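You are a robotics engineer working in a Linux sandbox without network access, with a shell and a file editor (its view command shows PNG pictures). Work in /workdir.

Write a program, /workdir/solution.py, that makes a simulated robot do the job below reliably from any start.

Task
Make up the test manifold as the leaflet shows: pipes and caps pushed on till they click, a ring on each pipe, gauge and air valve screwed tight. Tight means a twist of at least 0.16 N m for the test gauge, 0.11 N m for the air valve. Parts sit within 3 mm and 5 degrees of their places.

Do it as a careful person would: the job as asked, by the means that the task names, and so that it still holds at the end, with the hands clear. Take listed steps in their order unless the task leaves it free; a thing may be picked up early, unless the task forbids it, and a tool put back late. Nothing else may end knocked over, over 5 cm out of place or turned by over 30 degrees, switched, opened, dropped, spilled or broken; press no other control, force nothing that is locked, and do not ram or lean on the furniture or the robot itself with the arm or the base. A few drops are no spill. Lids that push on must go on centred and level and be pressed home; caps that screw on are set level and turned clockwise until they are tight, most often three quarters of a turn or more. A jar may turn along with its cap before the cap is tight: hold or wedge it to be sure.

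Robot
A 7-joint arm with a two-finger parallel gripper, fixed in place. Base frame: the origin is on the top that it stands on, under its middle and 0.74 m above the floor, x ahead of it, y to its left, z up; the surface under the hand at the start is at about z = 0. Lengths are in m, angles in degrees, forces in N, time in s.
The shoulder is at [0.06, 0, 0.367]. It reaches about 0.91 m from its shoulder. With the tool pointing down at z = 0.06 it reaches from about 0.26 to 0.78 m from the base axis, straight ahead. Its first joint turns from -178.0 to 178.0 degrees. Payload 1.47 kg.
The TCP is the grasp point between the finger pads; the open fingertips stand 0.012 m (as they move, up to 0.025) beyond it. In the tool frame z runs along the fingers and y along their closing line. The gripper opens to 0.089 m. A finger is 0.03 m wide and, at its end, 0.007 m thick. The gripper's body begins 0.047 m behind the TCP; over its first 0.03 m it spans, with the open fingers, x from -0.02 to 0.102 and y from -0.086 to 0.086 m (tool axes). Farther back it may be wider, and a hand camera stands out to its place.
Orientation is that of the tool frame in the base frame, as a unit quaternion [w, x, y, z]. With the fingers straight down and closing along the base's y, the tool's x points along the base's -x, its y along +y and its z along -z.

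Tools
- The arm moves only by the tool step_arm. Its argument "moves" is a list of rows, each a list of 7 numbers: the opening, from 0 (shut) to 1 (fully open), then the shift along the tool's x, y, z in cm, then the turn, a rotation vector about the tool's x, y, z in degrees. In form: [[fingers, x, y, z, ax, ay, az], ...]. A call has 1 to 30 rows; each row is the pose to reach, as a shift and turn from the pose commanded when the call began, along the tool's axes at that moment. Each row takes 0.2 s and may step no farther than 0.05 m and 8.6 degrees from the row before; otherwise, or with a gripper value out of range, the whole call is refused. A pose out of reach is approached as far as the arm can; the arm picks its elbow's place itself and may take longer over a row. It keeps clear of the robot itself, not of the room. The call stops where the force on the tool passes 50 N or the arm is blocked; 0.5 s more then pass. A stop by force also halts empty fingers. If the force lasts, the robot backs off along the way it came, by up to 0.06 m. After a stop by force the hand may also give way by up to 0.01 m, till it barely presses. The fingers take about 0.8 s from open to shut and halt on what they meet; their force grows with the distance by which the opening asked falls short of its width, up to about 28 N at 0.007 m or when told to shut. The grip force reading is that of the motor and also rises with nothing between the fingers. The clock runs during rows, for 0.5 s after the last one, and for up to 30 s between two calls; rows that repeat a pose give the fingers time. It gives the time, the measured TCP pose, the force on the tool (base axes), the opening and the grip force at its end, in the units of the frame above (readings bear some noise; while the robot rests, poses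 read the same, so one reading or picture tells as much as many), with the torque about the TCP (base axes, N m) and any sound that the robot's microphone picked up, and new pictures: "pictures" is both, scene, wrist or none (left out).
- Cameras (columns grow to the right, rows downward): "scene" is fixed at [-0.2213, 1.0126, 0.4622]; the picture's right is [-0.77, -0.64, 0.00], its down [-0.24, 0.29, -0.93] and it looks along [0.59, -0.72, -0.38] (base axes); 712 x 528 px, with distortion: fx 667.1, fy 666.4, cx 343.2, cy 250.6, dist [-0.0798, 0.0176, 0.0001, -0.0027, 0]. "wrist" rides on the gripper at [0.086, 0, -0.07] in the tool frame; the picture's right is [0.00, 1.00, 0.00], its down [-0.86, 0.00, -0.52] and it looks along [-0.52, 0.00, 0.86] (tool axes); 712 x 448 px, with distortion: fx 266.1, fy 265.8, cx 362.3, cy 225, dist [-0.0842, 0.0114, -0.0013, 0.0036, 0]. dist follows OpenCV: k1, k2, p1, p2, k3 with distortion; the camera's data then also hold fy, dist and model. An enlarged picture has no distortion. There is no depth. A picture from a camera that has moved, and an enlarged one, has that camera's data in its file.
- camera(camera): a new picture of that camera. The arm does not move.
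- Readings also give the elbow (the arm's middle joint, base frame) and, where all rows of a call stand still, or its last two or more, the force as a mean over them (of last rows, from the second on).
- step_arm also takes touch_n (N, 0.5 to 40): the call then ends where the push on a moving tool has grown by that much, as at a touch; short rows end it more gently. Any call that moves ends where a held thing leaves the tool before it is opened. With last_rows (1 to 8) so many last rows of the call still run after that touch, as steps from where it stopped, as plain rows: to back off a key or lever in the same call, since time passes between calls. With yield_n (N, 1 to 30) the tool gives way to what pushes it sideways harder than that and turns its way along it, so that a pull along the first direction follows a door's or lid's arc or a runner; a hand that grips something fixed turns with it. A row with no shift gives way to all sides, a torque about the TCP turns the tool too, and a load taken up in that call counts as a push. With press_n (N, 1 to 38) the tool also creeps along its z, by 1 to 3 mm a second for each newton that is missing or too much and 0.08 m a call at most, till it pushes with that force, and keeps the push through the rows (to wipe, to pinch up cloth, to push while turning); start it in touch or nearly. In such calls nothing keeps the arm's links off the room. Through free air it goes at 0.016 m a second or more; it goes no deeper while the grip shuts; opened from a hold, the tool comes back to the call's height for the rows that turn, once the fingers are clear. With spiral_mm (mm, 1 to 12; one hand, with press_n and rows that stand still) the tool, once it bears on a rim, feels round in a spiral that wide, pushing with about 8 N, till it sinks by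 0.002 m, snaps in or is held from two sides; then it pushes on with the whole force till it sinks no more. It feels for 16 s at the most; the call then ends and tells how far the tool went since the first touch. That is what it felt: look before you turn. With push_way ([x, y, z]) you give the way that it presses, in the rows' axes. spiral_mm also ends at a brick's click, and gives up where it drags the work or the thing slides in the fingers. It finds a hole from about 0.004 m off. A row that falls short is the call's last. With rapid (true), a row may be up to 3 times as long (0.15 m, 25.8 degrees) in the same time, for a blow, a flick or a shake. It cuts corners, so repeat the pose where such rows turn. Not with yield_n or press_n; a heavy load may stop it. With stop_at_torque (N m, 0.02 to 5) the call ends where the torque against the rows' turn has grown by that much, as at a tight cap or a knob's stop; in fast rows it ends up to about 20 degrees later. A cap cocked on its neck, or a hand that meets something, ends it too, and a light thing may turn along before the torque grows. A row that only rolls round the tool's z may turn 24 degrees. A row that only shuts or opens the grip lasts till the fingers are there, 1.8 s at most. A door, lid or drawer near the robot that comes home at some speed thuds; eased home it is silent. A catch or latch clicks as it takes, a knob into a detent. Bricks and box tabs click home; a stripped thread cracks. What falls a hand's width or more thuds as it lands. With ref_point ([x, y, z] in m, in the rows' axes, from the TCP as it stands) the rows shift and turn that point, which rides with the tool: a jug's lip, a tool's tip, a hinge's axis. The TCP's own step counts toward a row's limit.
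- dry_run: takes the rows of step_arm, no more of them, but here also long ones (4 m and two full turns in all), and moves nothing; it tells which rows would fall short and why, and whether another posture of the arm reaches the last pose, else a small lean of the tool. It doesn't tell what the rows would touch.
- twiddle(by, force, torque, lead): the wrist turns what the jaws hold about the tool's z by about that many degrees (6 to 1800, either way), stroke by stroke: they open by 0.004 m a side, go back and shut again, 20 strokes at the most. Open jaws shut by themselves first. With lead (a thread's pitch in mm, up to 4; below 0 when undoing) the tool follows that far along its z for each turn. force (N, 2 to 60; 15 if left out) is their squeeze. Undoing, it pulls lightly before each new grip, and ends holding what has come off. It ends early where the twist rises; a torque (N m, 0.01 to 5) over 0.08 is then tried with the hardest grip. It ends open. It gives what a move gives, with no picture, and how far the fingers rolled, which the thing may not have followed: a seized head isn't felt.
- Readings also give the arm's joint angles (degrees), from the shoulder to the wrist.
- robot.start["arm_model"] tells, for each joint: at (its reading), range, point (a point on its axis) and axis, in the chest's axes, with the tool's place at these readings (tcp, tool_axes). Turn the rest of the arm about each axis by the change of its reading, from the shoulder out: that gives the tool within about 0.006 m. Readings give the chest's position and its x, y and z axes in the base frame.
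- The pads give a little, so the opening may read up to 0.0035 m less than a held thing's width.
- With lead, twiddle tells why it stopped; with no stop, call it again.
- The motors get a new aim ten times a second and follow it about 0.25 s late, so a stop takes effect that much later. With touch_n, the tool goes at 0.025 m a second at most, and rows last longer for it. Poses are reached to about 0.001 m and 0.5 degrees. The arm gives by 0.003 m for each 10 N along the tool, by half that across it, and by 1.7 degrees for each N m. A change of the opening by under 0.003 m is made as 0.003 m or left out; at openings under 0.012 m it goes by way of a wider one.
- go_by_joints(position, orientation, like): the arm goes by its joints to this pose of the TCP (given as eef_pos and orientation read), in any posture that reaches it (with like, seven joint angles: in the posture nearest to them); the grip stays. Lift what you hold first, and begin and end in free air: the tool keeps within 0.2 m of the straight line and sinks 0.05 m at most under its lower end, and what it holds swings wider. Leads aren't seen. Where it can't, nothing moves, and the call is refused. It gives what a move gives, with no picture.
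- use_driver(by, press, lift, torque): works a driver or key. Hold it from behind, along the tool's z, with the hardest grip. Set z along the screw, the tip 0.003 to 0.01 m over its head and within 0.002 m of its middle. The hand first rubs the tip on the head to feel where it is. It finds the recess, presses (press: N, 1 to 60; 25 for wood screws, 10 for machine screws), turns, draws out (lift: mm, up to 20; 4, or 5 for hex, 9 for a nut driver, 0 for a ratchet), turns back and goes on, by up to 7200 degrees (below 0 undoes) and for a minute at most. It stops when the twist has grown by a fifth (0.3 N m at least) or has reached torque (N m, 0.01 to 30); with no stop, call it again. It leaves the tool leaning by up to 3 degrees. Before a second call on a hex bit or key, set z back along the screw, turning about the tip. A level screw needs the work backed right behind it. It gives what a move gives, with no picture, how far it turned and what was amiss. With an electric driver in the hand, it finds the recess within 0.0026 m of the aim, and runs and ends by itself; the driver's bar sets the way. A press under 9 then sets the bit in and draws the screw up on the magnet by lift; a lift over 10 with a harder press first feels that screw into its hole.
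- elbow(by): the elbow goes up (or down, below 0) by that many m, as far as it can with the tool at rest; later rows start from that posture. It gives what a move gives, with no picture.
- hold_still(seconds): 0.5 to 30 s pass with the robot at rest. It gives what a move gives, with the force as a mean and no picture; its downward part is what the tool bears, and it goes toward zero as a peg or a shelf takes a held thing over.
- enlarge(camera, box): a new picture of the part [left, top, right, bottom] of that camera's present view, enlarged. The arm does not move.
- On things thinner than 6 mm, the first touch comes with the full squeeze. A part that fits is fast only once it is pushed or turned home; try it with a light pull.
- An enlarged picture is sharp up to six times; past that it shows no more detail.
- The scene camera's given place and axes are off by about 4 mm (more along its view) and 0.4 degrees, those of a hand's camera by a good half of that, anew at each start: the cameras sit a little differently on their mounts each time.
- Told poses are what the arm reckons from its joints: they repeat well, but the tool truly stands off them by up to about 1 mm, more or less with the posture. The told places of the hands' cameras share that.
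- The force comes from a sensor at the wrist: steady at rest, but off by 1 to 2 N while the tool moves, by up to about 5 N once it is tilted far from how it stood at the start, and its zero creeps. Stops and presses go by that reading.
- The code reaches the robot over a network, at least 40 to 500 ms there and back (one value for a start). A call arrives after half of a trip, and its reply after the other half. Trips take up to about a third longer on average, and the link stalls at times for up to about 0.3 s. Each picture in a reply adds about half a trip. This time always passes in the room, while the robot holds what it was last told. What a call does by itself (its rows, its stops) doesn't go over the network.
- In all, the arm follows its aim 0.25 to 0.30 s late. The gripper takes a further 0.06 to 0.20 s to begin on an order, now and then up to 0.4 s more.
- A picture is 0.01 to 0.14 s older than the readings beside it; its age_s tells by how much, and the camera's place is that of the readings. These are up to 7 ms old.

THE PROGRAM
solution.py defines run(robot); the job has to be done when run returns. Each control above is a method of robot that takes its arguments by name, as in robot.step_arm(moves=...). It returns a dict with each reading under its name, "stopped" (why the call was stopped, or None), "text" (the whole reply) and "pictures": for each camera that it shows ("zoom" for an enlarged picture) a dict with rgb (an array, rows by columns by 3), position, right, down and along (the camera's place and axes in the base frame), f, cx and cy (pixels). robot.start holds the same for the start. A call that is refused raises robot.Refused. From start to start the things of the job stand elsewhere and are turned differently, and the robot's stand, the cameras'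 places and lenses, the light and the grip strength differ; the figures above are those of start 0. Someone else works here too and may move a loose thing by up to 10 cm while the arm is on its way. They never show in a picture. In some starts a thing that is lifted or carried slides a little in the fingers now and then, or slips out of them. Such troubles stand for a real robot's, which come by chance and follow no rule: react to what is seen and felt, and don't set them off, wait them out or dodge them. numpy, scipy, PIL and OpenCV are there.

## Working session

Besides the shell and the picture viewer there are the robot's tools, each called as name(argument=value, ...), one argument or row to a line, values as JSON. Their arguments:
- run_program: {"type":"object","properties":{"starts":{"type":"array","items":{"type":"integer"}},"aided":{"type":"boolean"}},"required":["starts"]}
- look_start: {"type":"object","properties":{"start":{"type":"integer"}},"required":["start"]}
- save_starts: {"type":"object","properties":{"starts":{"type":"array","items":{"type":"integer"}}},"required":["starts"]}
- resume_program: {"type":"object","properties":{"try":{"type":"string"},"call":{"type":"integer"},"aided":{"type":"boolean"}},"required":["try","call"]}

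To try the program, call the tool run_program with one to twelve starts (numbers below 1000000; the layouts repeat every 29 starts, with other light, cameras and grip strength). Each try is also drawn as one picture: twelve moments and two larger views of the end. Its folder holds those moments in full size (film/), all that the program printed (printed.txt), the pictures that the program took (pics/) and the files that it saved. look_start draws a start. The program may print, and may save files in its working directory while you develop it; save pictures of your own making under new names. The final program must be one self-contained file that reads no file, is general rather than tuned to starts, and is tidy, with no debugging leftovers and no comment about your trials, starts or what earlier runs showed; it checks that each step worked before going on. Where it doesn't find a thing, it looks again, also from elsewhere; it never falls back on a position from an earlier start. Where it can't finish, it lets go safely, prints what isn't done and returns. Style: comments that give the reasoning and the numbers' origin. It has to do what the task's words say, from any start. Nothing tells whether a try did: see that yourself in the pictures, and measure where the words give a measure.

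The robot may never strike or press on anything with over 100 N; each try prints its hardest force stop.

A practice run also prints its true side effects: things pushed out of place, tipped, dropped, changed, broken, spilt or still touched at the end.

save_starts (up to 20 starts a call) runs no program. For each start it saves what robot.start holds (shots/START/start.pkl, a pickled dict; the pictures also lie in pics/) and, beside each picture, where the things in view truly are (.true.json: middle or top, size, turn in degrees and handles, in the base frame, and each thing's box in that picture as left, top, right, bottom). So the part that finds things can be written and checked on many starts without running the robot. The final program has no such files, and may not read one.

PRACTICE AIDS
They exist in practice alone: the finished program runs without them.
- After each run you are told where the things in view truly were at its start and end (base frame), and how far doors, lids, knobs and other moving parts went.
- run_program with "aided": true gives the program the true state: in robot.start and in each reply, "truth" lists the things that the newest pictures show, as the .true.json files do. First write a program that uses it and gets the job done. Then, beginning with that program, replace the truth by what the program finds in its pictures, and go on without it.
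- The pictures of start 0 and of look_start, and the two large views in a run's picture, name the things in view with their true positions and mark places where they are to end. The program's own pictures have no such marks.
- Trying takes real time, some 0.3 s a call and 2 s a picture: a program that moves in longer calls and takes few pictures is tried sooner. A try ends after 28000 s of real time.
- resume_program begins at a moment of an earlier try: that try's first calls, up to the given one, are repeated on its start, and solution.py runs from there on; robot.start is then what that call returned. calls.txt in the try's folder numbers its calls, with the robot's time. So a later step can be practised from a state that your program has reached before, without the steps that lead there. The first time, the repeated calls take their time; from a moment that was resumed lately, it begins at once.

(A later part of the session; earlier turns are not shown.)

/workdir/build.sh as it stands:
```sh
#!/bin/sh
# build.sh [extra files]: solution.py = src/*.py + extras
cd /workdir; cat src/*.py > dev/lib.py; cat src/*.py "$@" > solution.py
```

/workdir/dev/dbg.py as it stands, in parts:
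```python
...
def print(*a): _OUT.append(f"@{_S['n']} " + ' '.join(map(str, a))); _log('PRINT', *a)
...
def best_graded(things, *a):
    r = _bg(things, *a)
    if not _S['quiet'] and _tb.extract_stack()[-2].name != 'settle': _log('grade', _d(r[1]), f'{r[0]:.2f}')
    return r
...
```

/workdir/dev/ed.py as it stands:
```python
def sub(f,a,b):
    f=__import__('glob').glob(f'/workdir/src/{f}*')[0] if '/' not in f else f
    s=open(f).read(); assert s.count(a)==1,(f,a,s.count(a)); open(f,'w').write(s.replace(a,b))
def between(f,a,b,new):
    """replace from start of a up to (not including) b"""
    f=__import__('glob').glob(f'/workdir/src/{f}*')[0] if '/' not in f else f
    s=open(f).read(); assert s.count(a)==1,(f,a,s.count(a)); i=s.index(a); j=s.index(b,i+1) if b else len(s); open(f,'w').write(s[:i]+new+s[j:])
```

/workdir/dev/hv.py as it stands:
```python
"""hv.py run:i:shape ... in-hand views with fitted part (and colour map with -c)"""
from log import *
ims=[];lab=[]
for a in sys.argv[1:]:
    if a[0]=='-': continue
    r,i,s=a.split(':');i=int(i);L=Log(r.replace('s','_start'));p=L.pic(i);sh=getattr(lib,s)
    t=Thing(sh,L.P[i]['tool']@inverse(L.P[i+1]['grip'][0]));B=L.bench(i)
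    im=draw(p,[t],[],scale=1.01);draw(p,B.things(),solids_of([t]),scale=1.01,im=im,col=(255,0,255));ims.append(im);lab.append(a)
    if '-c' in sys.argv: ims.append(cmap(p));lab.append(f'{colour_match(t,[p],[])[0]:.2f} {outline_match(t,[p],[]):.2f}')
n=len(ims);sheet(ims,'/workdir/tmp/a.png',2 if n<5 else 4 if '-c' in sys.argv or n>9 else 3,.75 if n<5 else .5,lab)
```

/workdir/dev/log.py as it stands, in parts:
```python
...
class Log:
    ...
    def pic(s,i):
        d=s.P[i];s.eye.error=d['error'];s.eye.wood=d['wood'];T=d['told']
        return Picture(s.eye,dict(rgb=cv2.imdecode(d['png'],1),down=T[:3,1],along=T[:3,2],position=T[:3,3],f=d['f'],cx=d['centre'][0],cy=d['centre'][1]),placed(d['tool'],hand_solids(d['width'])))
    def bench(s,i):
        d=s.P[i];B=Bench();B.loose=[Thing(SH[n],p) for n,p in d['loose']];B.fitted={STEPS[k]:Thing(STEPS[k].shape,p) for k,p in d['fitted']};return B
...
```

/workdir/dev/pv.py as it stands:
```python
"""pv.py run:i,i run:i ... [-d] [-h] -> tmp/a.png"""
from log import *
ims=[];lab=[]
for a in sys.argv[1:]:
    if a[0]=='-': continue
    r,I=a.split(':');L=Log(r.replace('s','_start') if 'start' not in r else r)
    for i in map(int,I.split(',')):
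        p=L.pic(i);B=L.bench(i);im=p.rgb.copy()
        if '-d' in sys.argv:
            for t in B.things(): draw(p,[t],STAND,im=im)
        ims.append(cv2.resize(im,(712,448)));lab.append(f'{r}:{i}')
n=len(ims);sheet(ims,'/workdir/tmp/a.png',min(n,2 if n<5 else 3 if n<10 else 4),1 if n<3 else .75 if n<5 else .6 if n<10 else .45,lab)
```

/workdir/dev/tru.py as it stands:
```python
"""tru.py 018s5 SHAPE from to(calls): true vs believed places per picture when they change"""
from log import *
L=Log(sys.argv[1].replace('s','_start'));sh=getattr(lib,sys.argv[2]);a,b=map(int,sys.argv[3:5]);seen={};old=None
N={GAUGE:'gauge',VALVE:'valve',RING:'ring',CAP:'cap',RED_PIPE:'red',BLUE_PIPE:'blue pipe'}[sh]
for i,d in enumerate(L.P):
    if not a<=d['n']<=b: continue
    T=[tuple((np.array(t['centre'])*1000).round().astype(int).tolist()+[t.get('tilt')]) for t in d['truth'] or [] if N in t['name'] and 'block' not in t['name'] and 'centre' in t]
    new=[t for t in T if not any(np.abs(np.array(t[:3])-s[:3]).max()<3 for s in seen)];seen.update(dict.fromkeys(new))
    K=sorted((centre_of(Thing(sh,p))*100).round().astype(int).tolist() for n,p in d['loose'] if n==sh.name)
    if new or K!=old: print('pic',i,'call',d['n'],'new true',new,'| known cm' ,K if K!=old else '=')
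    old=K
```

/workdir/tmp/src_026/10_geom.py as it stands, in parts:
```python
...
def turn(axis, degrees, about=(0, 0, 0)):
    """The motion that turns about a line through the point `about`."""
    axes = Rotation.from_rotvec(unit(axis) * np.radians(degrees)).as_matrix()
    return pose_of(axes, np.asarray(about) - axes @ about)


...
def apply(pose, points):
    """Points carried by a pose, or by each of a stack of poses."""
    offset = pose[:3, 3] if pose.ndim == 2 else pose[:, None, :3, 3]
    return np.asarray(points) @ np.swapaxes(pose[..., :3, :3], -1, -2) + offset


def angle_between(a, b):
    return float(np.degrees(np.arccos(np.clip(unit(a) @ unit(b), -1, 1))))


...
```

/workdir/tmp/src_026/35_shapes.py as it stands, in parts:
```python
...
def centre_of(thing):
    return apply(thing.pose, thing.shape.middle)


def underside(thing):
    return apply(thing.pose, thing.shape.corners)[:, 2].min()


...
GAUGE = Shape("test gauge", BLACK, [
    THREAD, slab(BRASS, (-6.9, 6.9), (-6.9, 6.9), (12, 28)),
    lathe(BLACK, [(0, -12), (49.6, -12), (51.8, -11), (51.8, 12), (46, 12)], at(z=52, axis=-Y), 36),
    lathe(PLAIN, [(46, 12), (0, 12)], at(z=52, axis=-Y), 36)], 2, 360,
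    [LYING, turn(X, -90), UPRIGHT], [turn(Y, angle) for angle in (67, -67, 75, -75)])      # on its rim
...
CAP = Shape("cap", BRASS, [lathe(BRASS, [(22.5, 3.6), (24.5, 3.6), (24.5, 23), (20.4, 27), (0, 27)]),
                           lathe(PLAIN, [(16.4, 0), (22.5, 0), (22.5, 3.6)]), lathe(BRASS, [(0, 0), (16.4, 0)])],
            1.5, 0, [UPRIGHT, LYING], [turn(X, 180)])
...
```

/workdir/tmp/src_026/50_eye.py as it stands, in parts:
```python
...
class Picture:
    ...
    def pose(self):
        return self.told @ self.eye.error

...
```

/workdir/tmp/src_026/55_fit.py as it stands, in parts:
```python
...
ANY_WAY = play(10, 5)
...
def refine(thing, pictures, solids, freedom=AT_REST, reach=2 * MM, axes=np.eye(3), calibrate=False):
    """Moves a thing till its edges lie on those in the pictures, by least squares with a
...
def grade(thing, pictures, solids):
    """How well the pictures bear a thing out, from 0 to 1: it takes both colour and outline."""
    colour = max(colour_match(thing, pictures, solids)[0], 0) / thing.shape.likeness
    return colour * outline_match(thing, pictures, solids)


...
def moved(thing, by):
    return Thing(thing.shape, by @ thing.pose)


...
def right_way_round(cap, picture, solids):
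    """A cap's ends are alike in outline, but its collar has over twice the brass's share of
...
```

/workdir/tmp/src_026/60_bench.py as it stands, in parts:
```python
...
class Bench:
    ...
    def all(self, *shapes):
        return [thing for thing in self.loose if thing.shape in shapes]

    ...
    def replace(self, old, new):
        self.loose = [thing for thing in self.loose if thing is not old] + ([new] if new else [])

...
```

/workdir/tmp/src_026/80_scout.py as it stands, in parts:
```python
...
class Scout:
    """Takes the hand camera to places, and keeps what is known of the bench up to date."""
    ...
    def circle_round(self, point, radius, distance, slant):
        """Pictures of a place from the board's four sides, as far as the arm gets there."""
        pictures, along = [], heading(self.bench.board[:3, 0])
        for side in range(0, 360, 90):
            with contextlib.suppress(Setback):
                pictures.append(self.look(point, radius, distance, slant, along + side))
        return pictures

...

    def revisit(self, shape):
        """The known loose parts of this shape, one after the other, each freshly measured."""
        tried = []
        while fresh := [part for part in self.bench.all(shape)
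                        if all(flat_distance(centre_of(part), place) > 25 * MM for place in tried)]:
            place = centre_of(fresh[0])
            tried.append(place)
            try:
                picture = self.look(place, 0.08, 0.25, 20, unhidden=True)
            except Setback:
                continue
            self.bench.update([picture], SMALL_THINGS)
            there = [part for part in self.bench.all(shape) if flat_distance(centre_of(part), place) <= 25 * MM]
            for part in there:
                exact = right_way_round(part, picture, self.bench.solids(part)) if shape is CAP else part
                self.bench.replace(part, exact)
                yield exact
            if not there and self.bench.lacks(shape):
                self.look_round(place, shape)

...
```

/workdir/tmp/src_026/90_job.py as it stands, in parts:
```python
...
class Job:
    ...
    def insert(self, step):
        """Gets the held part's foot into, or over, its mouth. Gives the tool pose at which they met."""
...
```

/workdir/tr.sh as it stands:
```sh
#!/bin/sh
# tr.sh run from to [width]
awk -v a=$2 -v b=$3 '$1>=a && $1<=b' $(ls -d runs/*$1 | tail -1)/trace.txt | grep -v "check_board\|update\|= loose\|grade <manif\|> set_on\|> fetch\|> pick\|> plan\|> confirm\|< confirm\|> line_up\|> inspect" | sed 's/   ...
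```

```bash
cd /workdir && cat src/35_shapes.py; export OMP_NUM_THREADS=1 OPENBLAS_NUM_THREADS=1; cd dev; timeout 200 python pv.py 026s8:14,15,16,17,18,19 -d
```

```text
# ---------------------------------------------------------------- what the things look like

# PLAIN is none of the colours before it; SHINY may look like any of them.
BLACK, BRASS, COPPER, RED, BLUE, WHITE, PLAIN, SHINY = range(8)
Piece = namedtuple("Piece", "colour corners solid")
Thing = namedtuple("Thing", "shape pose")


def at(x=0, y=0, z=0, axis=Z):
    return shift(np.array([x, y, z]) * MM) @ swing(Z, axis)


def lathe(colour, profile, pose=at(), sides=24):
    """A turned piece. The profile lists (diameter, height) in mm, from the foot round to the top."""
    corners = np.array([circle(d / 2, z, sides) for d, z in profile]) * MM
    diameters, heights = np.array(profile).T
    solid = post(0, 0, diameters.max(), (heights.min(), heights.max()))
    return Piece(colour, apply(pose, corners), placed(pose, [solid])[0])


def rod(colour, diameter, low, high, pose=at(), sides=24):
    return lathe(colour, [(0, low), (diameter, low), (diameter, high), (0, high)], pose, sides)


def slab(colour, xs, ys, zs, pose=at()):
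    solid, = placed(pose, [block(xs, ys, zs)])
    cube = np.array([circle(r * np.sqrt(2), z, 4, 45) for r, z in ((0, -1), (1, -1), (1, 1), (0, 1))])
    return Piece(colour, apply(solid.pose, cube * solid.half), solid)


UPRIGHT, LYING = at(), turn(X, 90)


class Shape:
    """Pieces, as samples along their edges and spots on their faces.

    `colour` is what gives the thing away, `fold` the least turn about z after which it
    looks the same (0: any), `rests` lists how it may be laid out, `falls` how else it may
    land, and `likeness` is how well the real thing matches at best.
    """

    def __init__(self, name, colour, pieces, spacing=2, fold=0, rests=(UPRIGHT,), falls=(), likeness=1):
        self.name, self.colour, self.pieces, self.likeness = name, colour, pieces, likeness
        self.spacing, self.fold, self.rests, self.falls = spacing * MM, fold, rests, falls
        self.solids = [piece.solid for piece in pieces]
        self.corners = np.vstack([piece.corners.reshape(-1, 3) for piece in pieces])
        self.middle = (self.corners.min(0) + self.corners.max(0)) / 2
        self.radius = np.linalg.norm(self.corners - self.middle, axis=1).max()
        self.width = max(2 * piece.solid.half[:2].min() for piece in pieces if piece.colour == colour)
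        edges, facets = [], []
        for index, (colour, corners, _) in enumerate(pieces):
            beside = np.roll(corners, -1, 1)
            areas = np.cross(beside[1:] - corners[:-1], corners[1:] - beside[:-1])
            normals = np.pad(unit(areas), ((1, 1), (0, 0), (0, 0)))
            label = np.full(corners.shape, (index, colour, 0))
            edges += [np.stack(columns, 2).reshape(-1, 5, 3) for columns in (
                (corners, beside, normals[:-1], normals[1:], label),
                (corners[:-1], corners[1:], normals[1:-1], np.roll(normals[1:-1], 1, 1), label[1:]))]
            facets.append(np.stack((corners[:-1], beside[:-1], corners[1:], beside[1:], areas,
                                    label[1:]), 2).reshape(-1, 6, 3))

        edges = np.vstack(edges)
        lengths = np.linalg.norm(edges[:, 1] - edges[:, 0], axis=1)
        counts = np.ceil(lengths / self.spacing - 1e-6).astype(int)
        along = np.concatenate([(np.arange(n) + 0.5) / n for n in counts])[:, None]
        start, end, left, right, label = np.swapaxes(edges.repeat(counts, 0), 0, 1)
        self.edge_points, self.edge_ways = start + along * (end - start), unit(end - start)
        self.edge_sides, self.edge_labels = np.array([left, right]), label[:, :2].astype(int)
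        self.edge_sharp = (left * right).sum(1) < np.cos(np.radians(28))

        facets = np.vstack(facets)
        areas = np.cumsum(np.linalg.norm(facets[:, 4], axis=1))
        u, v, w = qmc.Halton(3, scramble=False).random(int(areas[-1] / (2 * self.spacing) ** 2)).T
        a, b, c, d, area, label = np.swapaxes(facets[np.searchsorted(areas, u * areas[-1])], 0, 1)
        v, w = v[:, None], w[:, None]
        self.spots = (1 - w) * (a + v * (b - a)) + w * (c + v * (d - c))
        self.spot_normals, self.spot_labels = unit(area), label[:, :2].astype(int)
        self.heart = self.spots[self.spot_labels[:, 1] == self.colour].mean(0)


def centre_of(thing):
    return apply(thing.pose, thing.shape.middle)


def underside(thing):
    return apply(thing.pose, thing.shape.corners)[:, 2].min()


def solids_of(things):
    return [solid for shape, pose in things for solid in placed(pose, shape.solids)]


# Every part has its origin at the end that goes on first, and z along its axis.
PLANK = 18      # the thickness of the board and of both blocks
THREAD = lathe(BRASS, [(0, 0), (11.2, 0), (12.3, 1), (12.3, 12)])
GAUGE = Shape("test gauge", BLACK, [
    THREAD, slab(BRASS, (-6.9, 6.9), (-6.9, 6.9), (12, 28)),
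    lathe(BLACK, [(0, -12), (49.6, -12), (51.8, -11), (51.8, 12), (46, 12)], at(z=52, axis=-Y), 36),
    lathe(PLAIN, [(46, 12), (0, 12)], at(z=52, axis=-Y), 36)], 2, 360,
    [LYING, turn(X, -90), UPRIGHT], [turn(Y, angle) for angle in (67, -67, 75, -75)])      # on its rim
VALVE = Shape("air valve", BRASS, [
    THREAD, rod(BRASS, 20.7, 12, 25.8, sides=6), lathe(BRASS, [(7, 25.8), (7, 38)]),
    lathe(BLACK, [(0, 38), (9.6, 38), (9.6, 48), (8, 49), (0, 49)])], 1.5, 60, [LYING, UPRIGHT])
PIPES = RED_PIPE, BLUE_PIPE = [
    Shape(name, colour, [lathe(colour, [(12, 0), (15.9, 0), (15.9, 85), (12, 85)])], 2, 0, falls=[LYING])
    for name, colour in (("red pipe", RED), ("blue pipe", BLUE))]
# A ring's shadow fills a third of its surroundings, and passes for black.
RING = Shape("ring", BLACK, [lathe(BLACK, [(17.4, 8.4), (17.4, 0), (20.4, 0), (20.4, 8.4)]),
                             lathe(SHINY, [(20.4, 8.4), (17.4, 8.4)])], 1.2, 0, falls=[LYING], likeness=0.7)
CAP = Shape("cap", BRASS, [lathe(BRASS, [(22.5, 3.6), (24.5, 3.6), (24.5, 23), (20.4, 27), (0, 27)]),
                           lathe(PLAIN, [(16.4, 0), (22.5, 0), (22.5, 3.6)]), lathe(BRASS, [(0, 0), (16.4, 0)])],
            1.5, 0, [UPRIGHT, LYING], [turn(X, 180)])
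THREADED = GAUGE, VALVE
KIT = {GAUGE: 1, VALVE: 1, RED_PIPE: 2, BLUE_PIPE: 2, RING: 4, CAP: 4}

# The board's frame has x along the headers, away from the link pipe, and y toward HOT.
GAUGE_PORT, VALVE_PORT = (-65, 40), (-110, -40)
BARBS = [((25, 40), RED), ((115, 40), RED), ((-20, -40), BLUE), ((70, -40), BLUE)]
PORT_TOP, SHOULDER, BARB_TOP = 70, 82, 99.6


def port(x, y):
    return [lathe(BRASS, [(22, 42), (22, PORT_TOP - 1), (20, PORT_TOP), (13.5, PORT_TOP)], at(x, y))]


def barb(x, y):
    return [rod(BRASS, 21.8, SHOULDER - 2, SHOULDER, at(x, y)),
            lathe(BRASS, [(11.3, SHOULDER), (11.3, 95), (9.5, BARB_TOP), (7.3, BARB_TOP)], at(x, y))]


def manifold():
    pieces = [slab(PLAIN, (-170, 170), (-80, 80), (0, 18)),
              lathe(PLAIN, [(11, -45), (11, 45)], at(-153, 0, 38, Y)),
              *port(*GAUGE_PORT), *port(*VALVE_PORT)]
    for y, clips in ((40, (-88, 140)), (-40, (-65, 120))):
        header = at(0, y, 38, X)
        pieces += [lathe(COPPER, [(28, -126), (28, 146), (20, 152), (0, 154)], header),
                   rod(BRASS, 34, -141, -126, header @ turn(Z, 30), 6)]
        for x in clips:
            pieces += [lathe(BLACK, [(31, x - 5), (31, x + 5)], header),
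                       slab(BLACK, (x - 5, x + 5), (y - 24, y + 24), (18, 25))]
    for (x, y), colour in BARBS:
        pieces += [*barb(x, y), rod(BRASS, 20, 54, 76, at(x, y), 6),
                   slab(colour, (x - 4, x + 4), (y - 20, y - 15), (52, 78))]
    return pieces


MANIFOLD = Shape("manifold", COPPER, manifold(), 4, 360)
PORT, BARB = Shape("port", BRASS, port(0, 0)), Shape("barb", BRASS, barb(0, 0))

# Things that only have to be left alone. The leaflet is an A3 sheet, half covered by print.
SHEET = at(y=-96) @ turn(X, -28)
LEAFLET = Shape("leaflet", WHITE, [slab(WHITE, (-210, 210), (0, 4), (0, 299), SHEET),
                                   slab(WHITE, (-210, 210), (-96, 96), (0, 4))], 10, 360, likeness=0.5)
PROPS = placed(SHEET, [block((-210, 210), (4, 110), (60, 299))])       # the room for the fins behind it
GAUGE_BLOCK = Shape("gauge block", BLACK, [slab(PLAIN, (-70, 70), (-35, 35), (0, PLANK))] + [
    lathe(BLACK, [(13.5, PLANK), (0, PLANK)], at(x)) for x in (-35, 45)], 2, 360)
PEGS = [((-25, 30), RED_PIPE), ((25, -30), RED_PIPE), ((25, 30), BLUE_PIPE), ((-25, -30), BLUE_PIPE)]
PEG_BLOCK = Shape("peg block", PLAIN, [slab(PLAIN, (-50, 50), (-55, 55), (0, PLANK))] + [
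    rod(PLAIN, 11, PLANK, 34, at(*place)) for place, _ in PEGS], 4, 180)
# On their pegs the pipes hide each other, so they are first looked for as one thing.
PIPE_SET = Shape("pipes", RED, [rod(pipe.colour, 15.9, 0, 85, at(*place))
                                for place, pipe in PEGS], 3, 180)
TAPE, SPOOL = (Shape(name, BLUE, [lathe(BLUE, [(outer, 0), (outer, height), (inner, height)])], 4)
               for name, outer, inner, height in (("tape roll", 116, 76, 48), ("spool", 54, 24, 16)))
```

View /workdir/tmp/a.png

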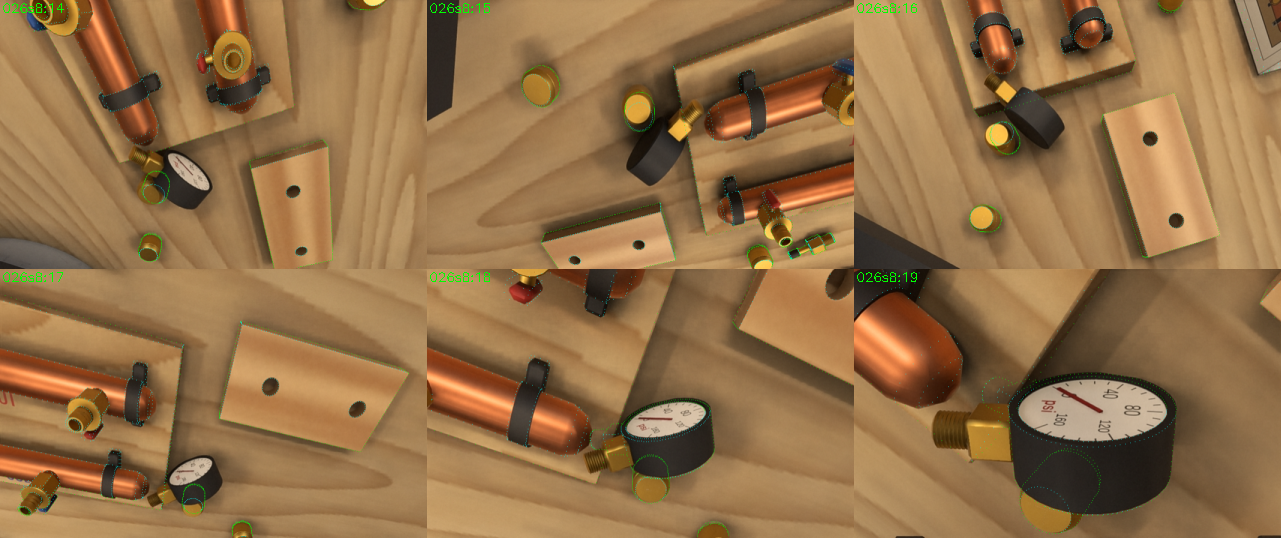

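```bash
cd /workdir && ./tr.sh 026_start8 360 464 150 | grep "touch_n\|< sink\|holds_fast\|sight_in\|line_up" | grep -v "> " | cut -c1-120 | head -48; cat tmp/r5.py; cat dev/log.py | head -50
```

```text
360 < sight_in (P[502.3 23.8 97.7]z[0.22 0.17 0.96]x-142 [514.9 33.2 70. ])
362 < sight_in (P[511. 30.4 94.6]z[0.07 0.05 1. ]x-142 [514.5 32.5 69.9])
364 < sight_in (P[514.4 32. 94.5]z[0. 0. 1.]x-142 [514.5 32.5 69.9])
365 < line_up P[500.7 21.1 129.8]z[ 0.72 0.57 -0.41]x-52
367 . 23r [0.5 1.43 0. ] {'touch_n': 4} [500.2 21.3 143.5] F [-2. 0.6 -1.4] Tz -0.13 w 51.7 STOP  9: touch 
367 < sink -0.014
370 . 19r [0.5 1.13 0. ] {'touch_n': 4} [500.8 20. 145.9] F [-0.3 0.5 0.3] Tz -0.05 w 51.7 STOP  3: touch 
370 < sink -0.016
373 . 20r [0.5 1.24 0. ] {'touch_n': 4} [500.2 22.4 129. ] F [-0.2 0.2 -1. ] Tz -0.02 w 51.7 STOP  16: touch 
373 < sink 0.001
376 . 10r [0.5 0.57 0. ] {'touch_n': 4} [498.9 21.7 132.3] F [-3. 2.3 -1.2] Tz -0.28 w 51.7 STOP  3: touch 
376 < sink -0.002
379 . 12r [0.5 0.67 0. ] {'touch_n': 4} [499.2 21.4 136. ] F [-2.3 2. -1.7] Tz -0.21 w 51.7 STOP  3: touch 
379 < sink -0.006
382 . 13r [0.5 0.78 0. ] {'touch_n': 4} [500.5 21.3 138.2] F [-3.5 2. 0.4] Tz -0.28 w 51.7 STOP  2: touch 
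382 < sink -0.008
385 . 15r [0.5 0.89 0. ] {'touch_n': 4} [501.2 21.6 140.5] F [-2.4 1.8 -2.4] Tz -0.22 w 51.7 STOP  4: touch 
385 < sink -0.011
388 . 17r [0.5 1.02 0. ] {'touch_n': 4} [502.4 19.8 145. ] F [-0.9 0.3 -1.2] Tz -0.09 w 51.7 STOP  3: touch 
388 < sink -0.015
391 . 20r [0.5 1.19 0. ] {'touch_n': 4} [499.7 23. 130.2] F [-0.4 0.3 -0.3] Tz -0.05 w 51.7 STOP  15: touch 
391 < sink -0.000
394 . 10r [0.5 0.58 0. ] {'touch_n': 4} [500.6 19.1 128.9] F [-0.4 1. -0.9] Tz -0.09 w 51.7 STOP  5: touch 
394 < sink 0.001
397 . 11r [0.5 0.59 0. ] {'touch_n': 4} [498.8 21. 130. ] F [-0.1 0. -0.2] Tz -0.01 w 51.7 STOP  6: touch 
397 < sink -0.000
400 . 10r [0.5 0.57 0. ] {'touch_n': 4} [502.6 20.8 133.3] F [-0.3 0.7 -1.8] Tz -0.06 w 51.7 STOP  3: touch 
400 < sink -0.003
403 . 13r [0.5 0.73 0. ] {'touch_n': 4} [501. 22. 128.9] F [0. 0.2 0.9] Tz -0.03 w 51.7 STOP  8: touch 
403 < sink 0.001
406 . 10r [0.5 0.58 0. ] {'touch_n': 4} [502.2 19.8 133. ] F [-1.2 1.8 -1.7] Tz -0.15 w 51.7 STOP  4: touch 
406 < sink -0.003
409 . 11r [0.5 0.63 0. ] {'touch_n': 4} [499.2 23. 130.1] F [-0.1 -0.3 -0.3] Tz 0.0 w 51.7 STOP  7: touch 
409 < sink -0.000
413 < sight_in (P[513.7 32.9 94.9]z[-0.01 0.01 1. ]x-141 [516.6 30.5 69.9])
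415 < sight_in (P[516.7 30.8 94.5]z[ 0. -0. 1.]x-141 [516.2 30.6 69.9])
416 < line_up P[502.5 19.3 129.9]z[ 0.71 0.57 -0.41]x-51
418 . 23r [ 0.5 1.43 -0. ] {'touch_n': 4} [502.1 19.6 143.6] F [-0.8 0.3 -1.6] Tz -0.06 w 51.7 STOP  9: touch 
418 < sink -0.014
421 . 19r [ 0.5 1.15 -0. ] {'touch_n': 4} [503.1 18.4 146.2] F [-0.4 0.3 0. ] Tz -0.06 w 51.7 STOP  3: touch 
421 < sink -0.016
424 . 20r [ 0.5 1.23 -0. ] {'touch_n': 4} [501.8 20.2 128.7] F [-0.7 0.1 -0.1] Tz -0.04 w 51.7 STOP  16: touch 
425 . 7r [ 0.5 0.37 -0. ] {'touch_n': 4} [501.8 20.3 128.6] F [-0.4 -0.2 1.5] Tz -0.01 w 51.7 STOP  3: touch 
425 < sink 0.001
428 . 10r [ 0.5 0.55 -0. ] {'touch_n': 4} [501.5 20. 133.1] F [-2. 1.8 -2. ] Tz -0.21 w 51.7 STOP  3: touch 
428 < sink -0.003
431 . 12r [ 0.5 0.68 -0. ] {'touch_n': 4} [501.2 20.3 135.7] F [-2.9 3.1 -2.2] Tz -0.34 w 51.7 STOP  3: touch 
431 < sink -0.006
import sys; sys.path.insert(0,'dev')
from log import *
import time
np.set_printoptions(suppress=True,linewidth=200)
r,I,sh=sys.argv[1].split(':');a,b=map(int,I.split('-'));sh=getattr(lib,sh)
L=Log(r.replace('s','_start'));pics=[L.pic(j) for j in range(a,b+1)];B=L.bench(b)
tu=lib.tumble
def t2(shape,place,views,solids):
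    t0=time.time();t=tu(shape,place,views,solids);print('place',(place*1000).round(),len(views),'->',(centre_of(t)*1000).round(),round(angle_between(t.pose[:3,2],Z)),'col %.2f out %.2f'%(colour_match(t,views,solids)[0],outline_match(t,views,solids)),'%.0fs'%(time.time()-t0),flush=True);return t
lib.tumble=t2
C=sorted(B.candidates(sh,pics,True),key=lambda p:-p[0])
for m,t in C[:4]: print(round(m,2),(centre_of(t)*1000).round(),round(angle_between(t.pose[:3,2],Z)),'overlap',(distance_to(B.solids(),apply(t.pose,sh.spots[:200]))<-MM/2).mean())
ims=[]
for p in pics[:4]:
    im=p.rgb.copy();C and draw(p,[C[0][1]],STAND,im=im);ims.append(cv2.resize(im,(712,448)))
sheet(ims,'/workdir/tmp/a.png',2,.8,list(range(a,b+1)))
A=L.arm;S=Scout.__new__(Scout);S.bench=B;S.explored=True;A.obstacles=S.obstacles;A.posture=L.P[b]['posture'];A.pose=L.P[b]['tool']
t=C[0][1];B.loose.append(t);pk,ld=Planner(A,B).plan(t,[s for s in STEPS if s not in B.fitted and s.shape is sh][0]);print('plan',pk and (round(pk.cost,1),pk.grip.width),ld and round(ld.cost,1))
from vis import *
SH={s.name:s for s in vars(lib).values() if isinstance(s,Shape)}
class Log:
    def __init__(s,run):
        s.dir=sorted(glob.glob(f'/workdir/runs/*{run}'))[-1];s.P=pickle.load(open(s.dir+'/log.pkl','rb'));s.n=int(s.dir.split('start')[-1])
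        r=Fake(s.n%29);s.arm=Arm(r,lambda:[]);s.eye=Eye(r,s.arm)
    def pic(s,i):
        d=s.P[i];s.eye.error=d['error'];s.eye.wood=d['wood'];T=d['told']
        return Picture(s.eye,dict(rgb=cv2.imdecode(d['png'],1),down=T[:3,1],along=T[:3,2],position=T[:3,3],f=d['f'],cx=d['centre'][0],cy=d['centre'][1]),placed(d['tool'],hand_solids(d['width'])))
    def bench(s,i):
        d=s.P[i];B=Bench();B.loose=[Thing(SH[n],p) for n,p in d['loose']];B.fitted={STEPS[k]:Thing(STEPS[k].shape,p) for k,p in d['fitted']};return B
    def held(s,i,shape): return Thing(shape,s.P[i]['tool']@inverse(s.P[i]['grip'][0]))
if __name__=='__main__':
    L=Log(sys.argv[1]);ims=[];I=[int(a) for a in sys.argv[2:] if a[0]!='-']
    for i in I:
        p=L.pic(i);B=L.bench(i);im=p.rgb.copy()
        if '-d' in sys.argv:
            for t in B.things(): draw(p,[t],STAND,im=im)
        ims.append(cv2.resize(im,(712,448)))
    sheet(ims,'/workdir/tmp/a.png',min(len(I),2 if len(I)<5 else 3),1 if len(I)<5 else .66,I)
```

```bash
cd /workdir && export OMP_NUM_THREADS=1 OPENBLAS_NUM_THREADS=1; cd dev; timeout 200 python hv.py 026s8:38:GAUGE 026s8:39:GAUGE 026s8:40:GAUGE 026s8:43:GAUGE 026s8:58:GAUGE 026s8:20:GAUGE 2>&1 | tail -8
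```

```text
(no output)
```

```bash
cd /workdir && export OMP_NUM_THREADS=1 OPENBLAS_NUM_THREADS=1; PYTHONPATH=dev python - <<'E'
from ed import *
sub('80','''            for part in there:
                exact = right_way_round(part, picture, self.bench.solids(part)) if shape is CAP else part
                self.bench.replace(part, exact)
                yield exact
''','''            for part in there:
                self.bench.replace(part, exact := self.study(part, picture))
                yield exact
''')
sub('80','''    def revisit(self, shape):''','''    def study(self, part, from_above):
        """Settles what a plain fit leaves open: which end of a cap is which, and how far a gauge
        that neither lies flat nor stands upright has rolled. That shows only from the side."""
        solids = self.bench.solids(part)
        if part.shape is CAP:
            return right_way_round(part, from_above, solids)
        if part.shape is not GAUGE or np.abs(part.pose[2, 1:3]).max() > 0.99:
            return part
        dial = apply(part.pose, GAUGE.heart)
        pictures = [from_above, *self.circle_round(dial, 0.07, 0.24, 45)]
        starts = [moved(part, turn(part.pose[:3, 1], angle, dial)) for angle in range(0, 360, 10)]
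        return best_graded([refine(start, pictures, solids, ANY_WAY) for start in starts], pictures, solids)[1]

    def revisit(self, shape):''')
E
./build.sh dev/dbg.py
cat > tmp/r16.py <<'E'
import sys; sys.path.insert(0,'dev')
from log import *
import time
np.set_printoptions(suppress=True,linewidth=200)
L=Log('026_start8')
for ids,k in (((14,15,16,17),18),((45,46,47,48,49,50,51,52,53,54,55),56)):
    ids=ids[-4:]
    B=L.bench(k+1);S=Scout.__new__(Scout);S.bench=B;pics=[L.pic(j) for j in ids]
    S.circle_round=lambda *a:pics
    g=B.all(GAUGE)[0];t0=time.time();t=S.study(g,L.pic(k))
    print((centre_of(g)*1000).round(),angle_between(g.pose[:3,2],Z),'->',(centre_of(t)*1000).round(1),angle_between(t.pose[:3,2],Z),grade(t,pics,B.solids(g)),underside(t),time.time()-t0)
E
timeout 500 python tmp/r16.py; ./tr.sh 026_start10 700 800 200 | grep -v "^[0-9]* \. \|> look " | head -50
```

```text
[281. -95.  21.] 67.00000001644838 -> [280.6 -93.9  28.2] 103.9671455859756 0.5655138772024769 -0.0010232976029075636 6.1929075717926025
[409. 296.  21.] 67.00000000683806 -> [408.3 295.5  20.5] 78.53912020387781 0.0 -0.002836506396630467 3.217885732650757
714 < circle_round list
714 < look_round None
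714 < regroup None
717 < plan ((1.637 P[255.5 656.3 27.2]z[ 0. -0. -1.]x75 G20 [ -0. 0. 1000.]) None)
721 grade <ring [255.8 656.1 0. ] tilt0.0 yaw-0.0> 0.84
725 < fetch None
725 > insert [ring (115, 40)]
727 > sight_in [ring (115, 40)] P[ 0.1 0.2 27.3]z[ 0. -0. -1.]x75
728 < sight_in (P[388.2 204.3 191.3]z[ 0. -0. 1.]x165 [388.5 204. 166.9])
728 INHAND ring true-prior [ 0.3 -1.3 0.4] true-fit [-0.2 -0.3 0.5] tilt 0 fit 0 pic 122
729 < line_up P[388.1 205. 194.3]z[ 0. -0. -1.]x-120
729 > slip_over [ring (115, 40)] P[388.1 205. 194.3]z[ 0. -0. -1.]x-120 4
729 > sink [ring (115, 40)] P[388.1 205. 194.3]z[ 0. -0. -1.]x-120
731 < sink 0.067
731 < slip_over True
731 < insert P[388.1 205.2 194.3]z[-0. -0. -1.]x-120
735 > secure [ring (115, 40)]
739 grade <ring [387. 204.9 82.3] tilt0.0 yaw-89.8> 0.84
739 < inspect <ring [115. 40. 82.3] tilt0.0 yaw-0.0>
739 < secure True
739 < complete None
739 > complete [ring (-20, -40)]
743 < plan ((1.732 P[236.3 395.4 27.2]z[ 0. 0. -1.]x-0 G20 [ -0. -0. 1000.]) None)
747 grade <ring [237. 396. 0.] tilt0.0 yaw-0.0> 0.63
755 ! set_on D
755 PRINT ring: D
755 > regroup [ring (-20, -40)]
755 > clear_hand ring
756 > find_board
756 > sees_board [346.6 319.7 0. ] 0.250 0.450
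759 < sees_board True
759 > look_round [246.2 388.2 185.8] ring
759 > circle_round [246.2 388.2 0. ] 0.130 0.310 22
771 < circle_round list
771 < look_round None
771 < regroup None
774 < plan (None None)
774 > survey
```

```bash
cd /workdir && export OMP_NUM_THREADS=1 OPENBLAS_NUM_THREADS=1; cat runs/026_start10/printed.txt | cut -c1-100 | tail -22; cd dev; timeout 200 python tru.py 026s10 RING 0 1100 | cut -c1-260 | tail -24; cat pl.py
```

```text
@53 test gauge: D
@173 air valve: D
@312 red pipe: D
@402 red pipe: D
@481 blue pipe: D
@556 blue pipe: D
@634 ring: D
@694 ring: D
@755 ring: D
@989 ring: no ring is found that the hand can take
@1093 GAVE UP no ring is found that the hand can take
@1108 cap: D
@1195 cap: D
@1273 cap: D
@1368 cap: D
@1391 cap: no cap is found that the hand can take
@1413 GAVE UP no cap is found that the hand can take
@1413 The manifold is made up.
calls 1413 pics 276 robot 2769s cpu 3888s real 6284s
pic 11 call 40 new true [] | known cm [[15, 39, 0], [20, 63, 0], [22, 46, 0], [24, 40, 0]]
pic 74 call 473 new true [] | known cm [[15, 39, 0], [19, 63, 0], [22, 46, 0], [24, 40, 0]]
pic 94 call 577 new true [] | known cm [[15, 39, 0], [20, 63, 0], [22, 46, 0], [24, 40, 0]]
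pic 102 call 626 new true [] | known cm [[15, 39, 0], [19, 63, 0], [22, 46, 0], [24, 40, 0]]
pic 103 call 638 new true [(257, 656, 4, 0)] | known cm [[15, 39, 0], [22, 46, 0], [24, 40, 0]]
pic 108 call 654 new true [] | known cm [[15, 39, 0], [22, 46, 0], [24, 40, 0], [26, 66, 0]]
pic 110 call 667 new true [(388, 297, 196, 0)] | known cm [[15, 39, 0], [24, 40, 0], [26, 66, 0]]
pic 111 call 678 new true [(388, 294, 86, 0)] | known cm =
pic 115 call 698 new true [(253, 238, 4, 180)] | known cm [[24, 40, 0], [26, 66, 0]]
pic 122 call 728 new true [(388, 204, 196, 0)] | known cm [[24, 40, 0]]
pic 123 call 738 new true [(388, 204, 86, 0)] | known cm =
pic 127 call 759 new true [(251, 380, 10, 90)] | known cm []
pic 132 call 774 new true [] | known cm [[25, 38, 1]]
pic 152 call 858 new true [(168, 340, 10, 90)] | known cm [[17, 34, 1]]
pic 154 call 872 new true [(308, 340, 196, 180)] | known cm []
pic 155 call 884 new true [(308, 339, 86, 180)] | known cm =
pic 171 call 946 new true [] | known cm [[25, 24, 0]]
pic 172 call 949 new true [] | known cm []
pic 176 call 963 new true [] | known cm [[25, 24, 0]]
pic 178 call 980 new true [] | known cm []
pic 182 call 993 new true [] | known cm [[25, 24, 0]]
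pic 194 call 1023 new true [] | known cm []
pic 213 call 1081 new true [] | known cm [[25, 24, 0]]
pic 214 call 1084 new true [] | known cm []
"""pl.py run:pic:step ... : redo the plan and the route made after a close look"""
from log import *
import time
np.set_printoptions(suppress=True,linewidth=200)
for a in sys.argv[1:]:
    r,i,st=a.split(':');i=int(i);step=STEPS[int(st)];L=Log(r.replace('s','_start'));p=L.pic(i);B=L.bench(i);A=L.arm
    S=Scout.__new__(Scout);S.bench=B;S.explored=True;A.obstacles=S.obstacles;A.posture=L.P[i]['posture'];A.pose=L.P[i]['tool']
    mid=p.on_level(np.array([[p.rgb.shape[1]/2,p.rgb.shape[0]/2]]),0)[0]
    part=min(B.all(step.shape),key=lambda t:flat_distance(centre_of(t),mid));pk,ld=Planner(A,B).plan(part,step)
    A.opening=A.width=opening_for(pk.grip.width)
    q,c=A.posture_for([lifted(pk.tool,h,pk.way) for h in (rise_of(step.shape),-5*MM)])
    print(a,'cost %.2f'%pk.cost,ld is not None,(pk.tool[:3,3]*1000).round(),pk.tool[:3,2].round(2),round(heading(pk.tool[:3,0])),np.degrees(q).round(),round(c,2),'gaps',(A.clearance(np.array([A.posture,q]))*1000).round(),(A.link_clearance(q[None],STAND)*1000).round(),(hand_clearance(STAND,A.kin.tool_poses(q[None]),A.opening)[0]*1000).round())
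    print('  straight',(A.clearance(np.linspace(A.posture,q,12))*1000).round())
    try: print('  route',len(A.route(q)))
    except Setback as e: print(e)
```

```bash
cd /workdir && export OMP_NUM_THREADS=1 OPENBLAS_NUM_THREADS=1; grep -n "" runs/026_start10/trace.txt | awk '$2>=940 && $2<=992' | grep -v " \. \|> look \|> update" | sed 's/  */ /g' | cut -d' ' -f2,4- | cut -c1-220 | head -24; cd dev; timeout 200 python pv.py 026s10:171,176,177,263,264,265 -d
```

```text
942 < survey list cpu4
942 < update None cpu50
942 = loose peg [402 566] mani[347 319] leaf[649 263] tape[639 771] spoo[ 650 -100] cap[180 28] cap[502 228] cap[228 215] cap[147 440] ring[253 239] gaug[420 41]
946 = loose peg [402 566] mani[347 319] leaf[649 263] tape[639 771] spoo[ 650 -100] cap[180 28] cap[502 228] cap[147 440] gaug[420 41] cap[228 215]
946 > look_round [252.6 238.6 4.2] ring
946 > circle_round [252.6 238.6 0. ] 0.130 0.310 22
958 < circle_round list cpu0
958 < update None cpu44
958 = loose peg [402 566] mani[347 319] leaf[649 263] tape[639 771] spoo[ 650 -100] cap[180 28] cap[502 228] cap[147 440] gaug[420 41] cap[228 215] ring[252 239]
958 < look_round None cpu44
958 > make_room ring
958 > pick <cap [227.9 214.8 0. ] tilt0.0 yaw0.0> (0.658 P[227.9 210.4 30. ]z[-0. -0.26 -0.97]x-90 G24 [ 0. 0. 1000.])
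962 > confirm <cap [227.9 214.8 0. ] tilt0.0 yaw0.0>
963 grade <cap [228.7 214.4 0. ] tilt0.0 yaw-0.0> 0.72
963 < confirm <cap [228.7 214.4 0. ] tilt0.0 yaw-0.0> cpu0
967 > put_down cap (0.378 P[168.8 335.2 30. ]z[ 0.13 -0.22 -0.97]x-60 G24 [ 0. 0. 1000.])
977 = loose peg [402 566] mani[347 319] leaf[649 263] tape[639 771] spoo[ 650 -100] cap[180 28] cap[502 228] cap[147 440] gaug[420 41] cap[167 339]
977 > look_round [252.2 239.1 4.2] ring
977 > circle_round [252.2 239.1 0. ] 0.130 0.310 22
989 < circle_round list cpu0
989 < update None cpu45
989 = loose peg [402 566] mani[347 319] leaf[649 263] tape[639 771] spoo[ 650 -100] cap[180 28] cap[502 228] cap[147 440] gaug[420 41] cap[166 339] ring[252 239]
989 < look_round None cpu46
989 > make_room ring
```

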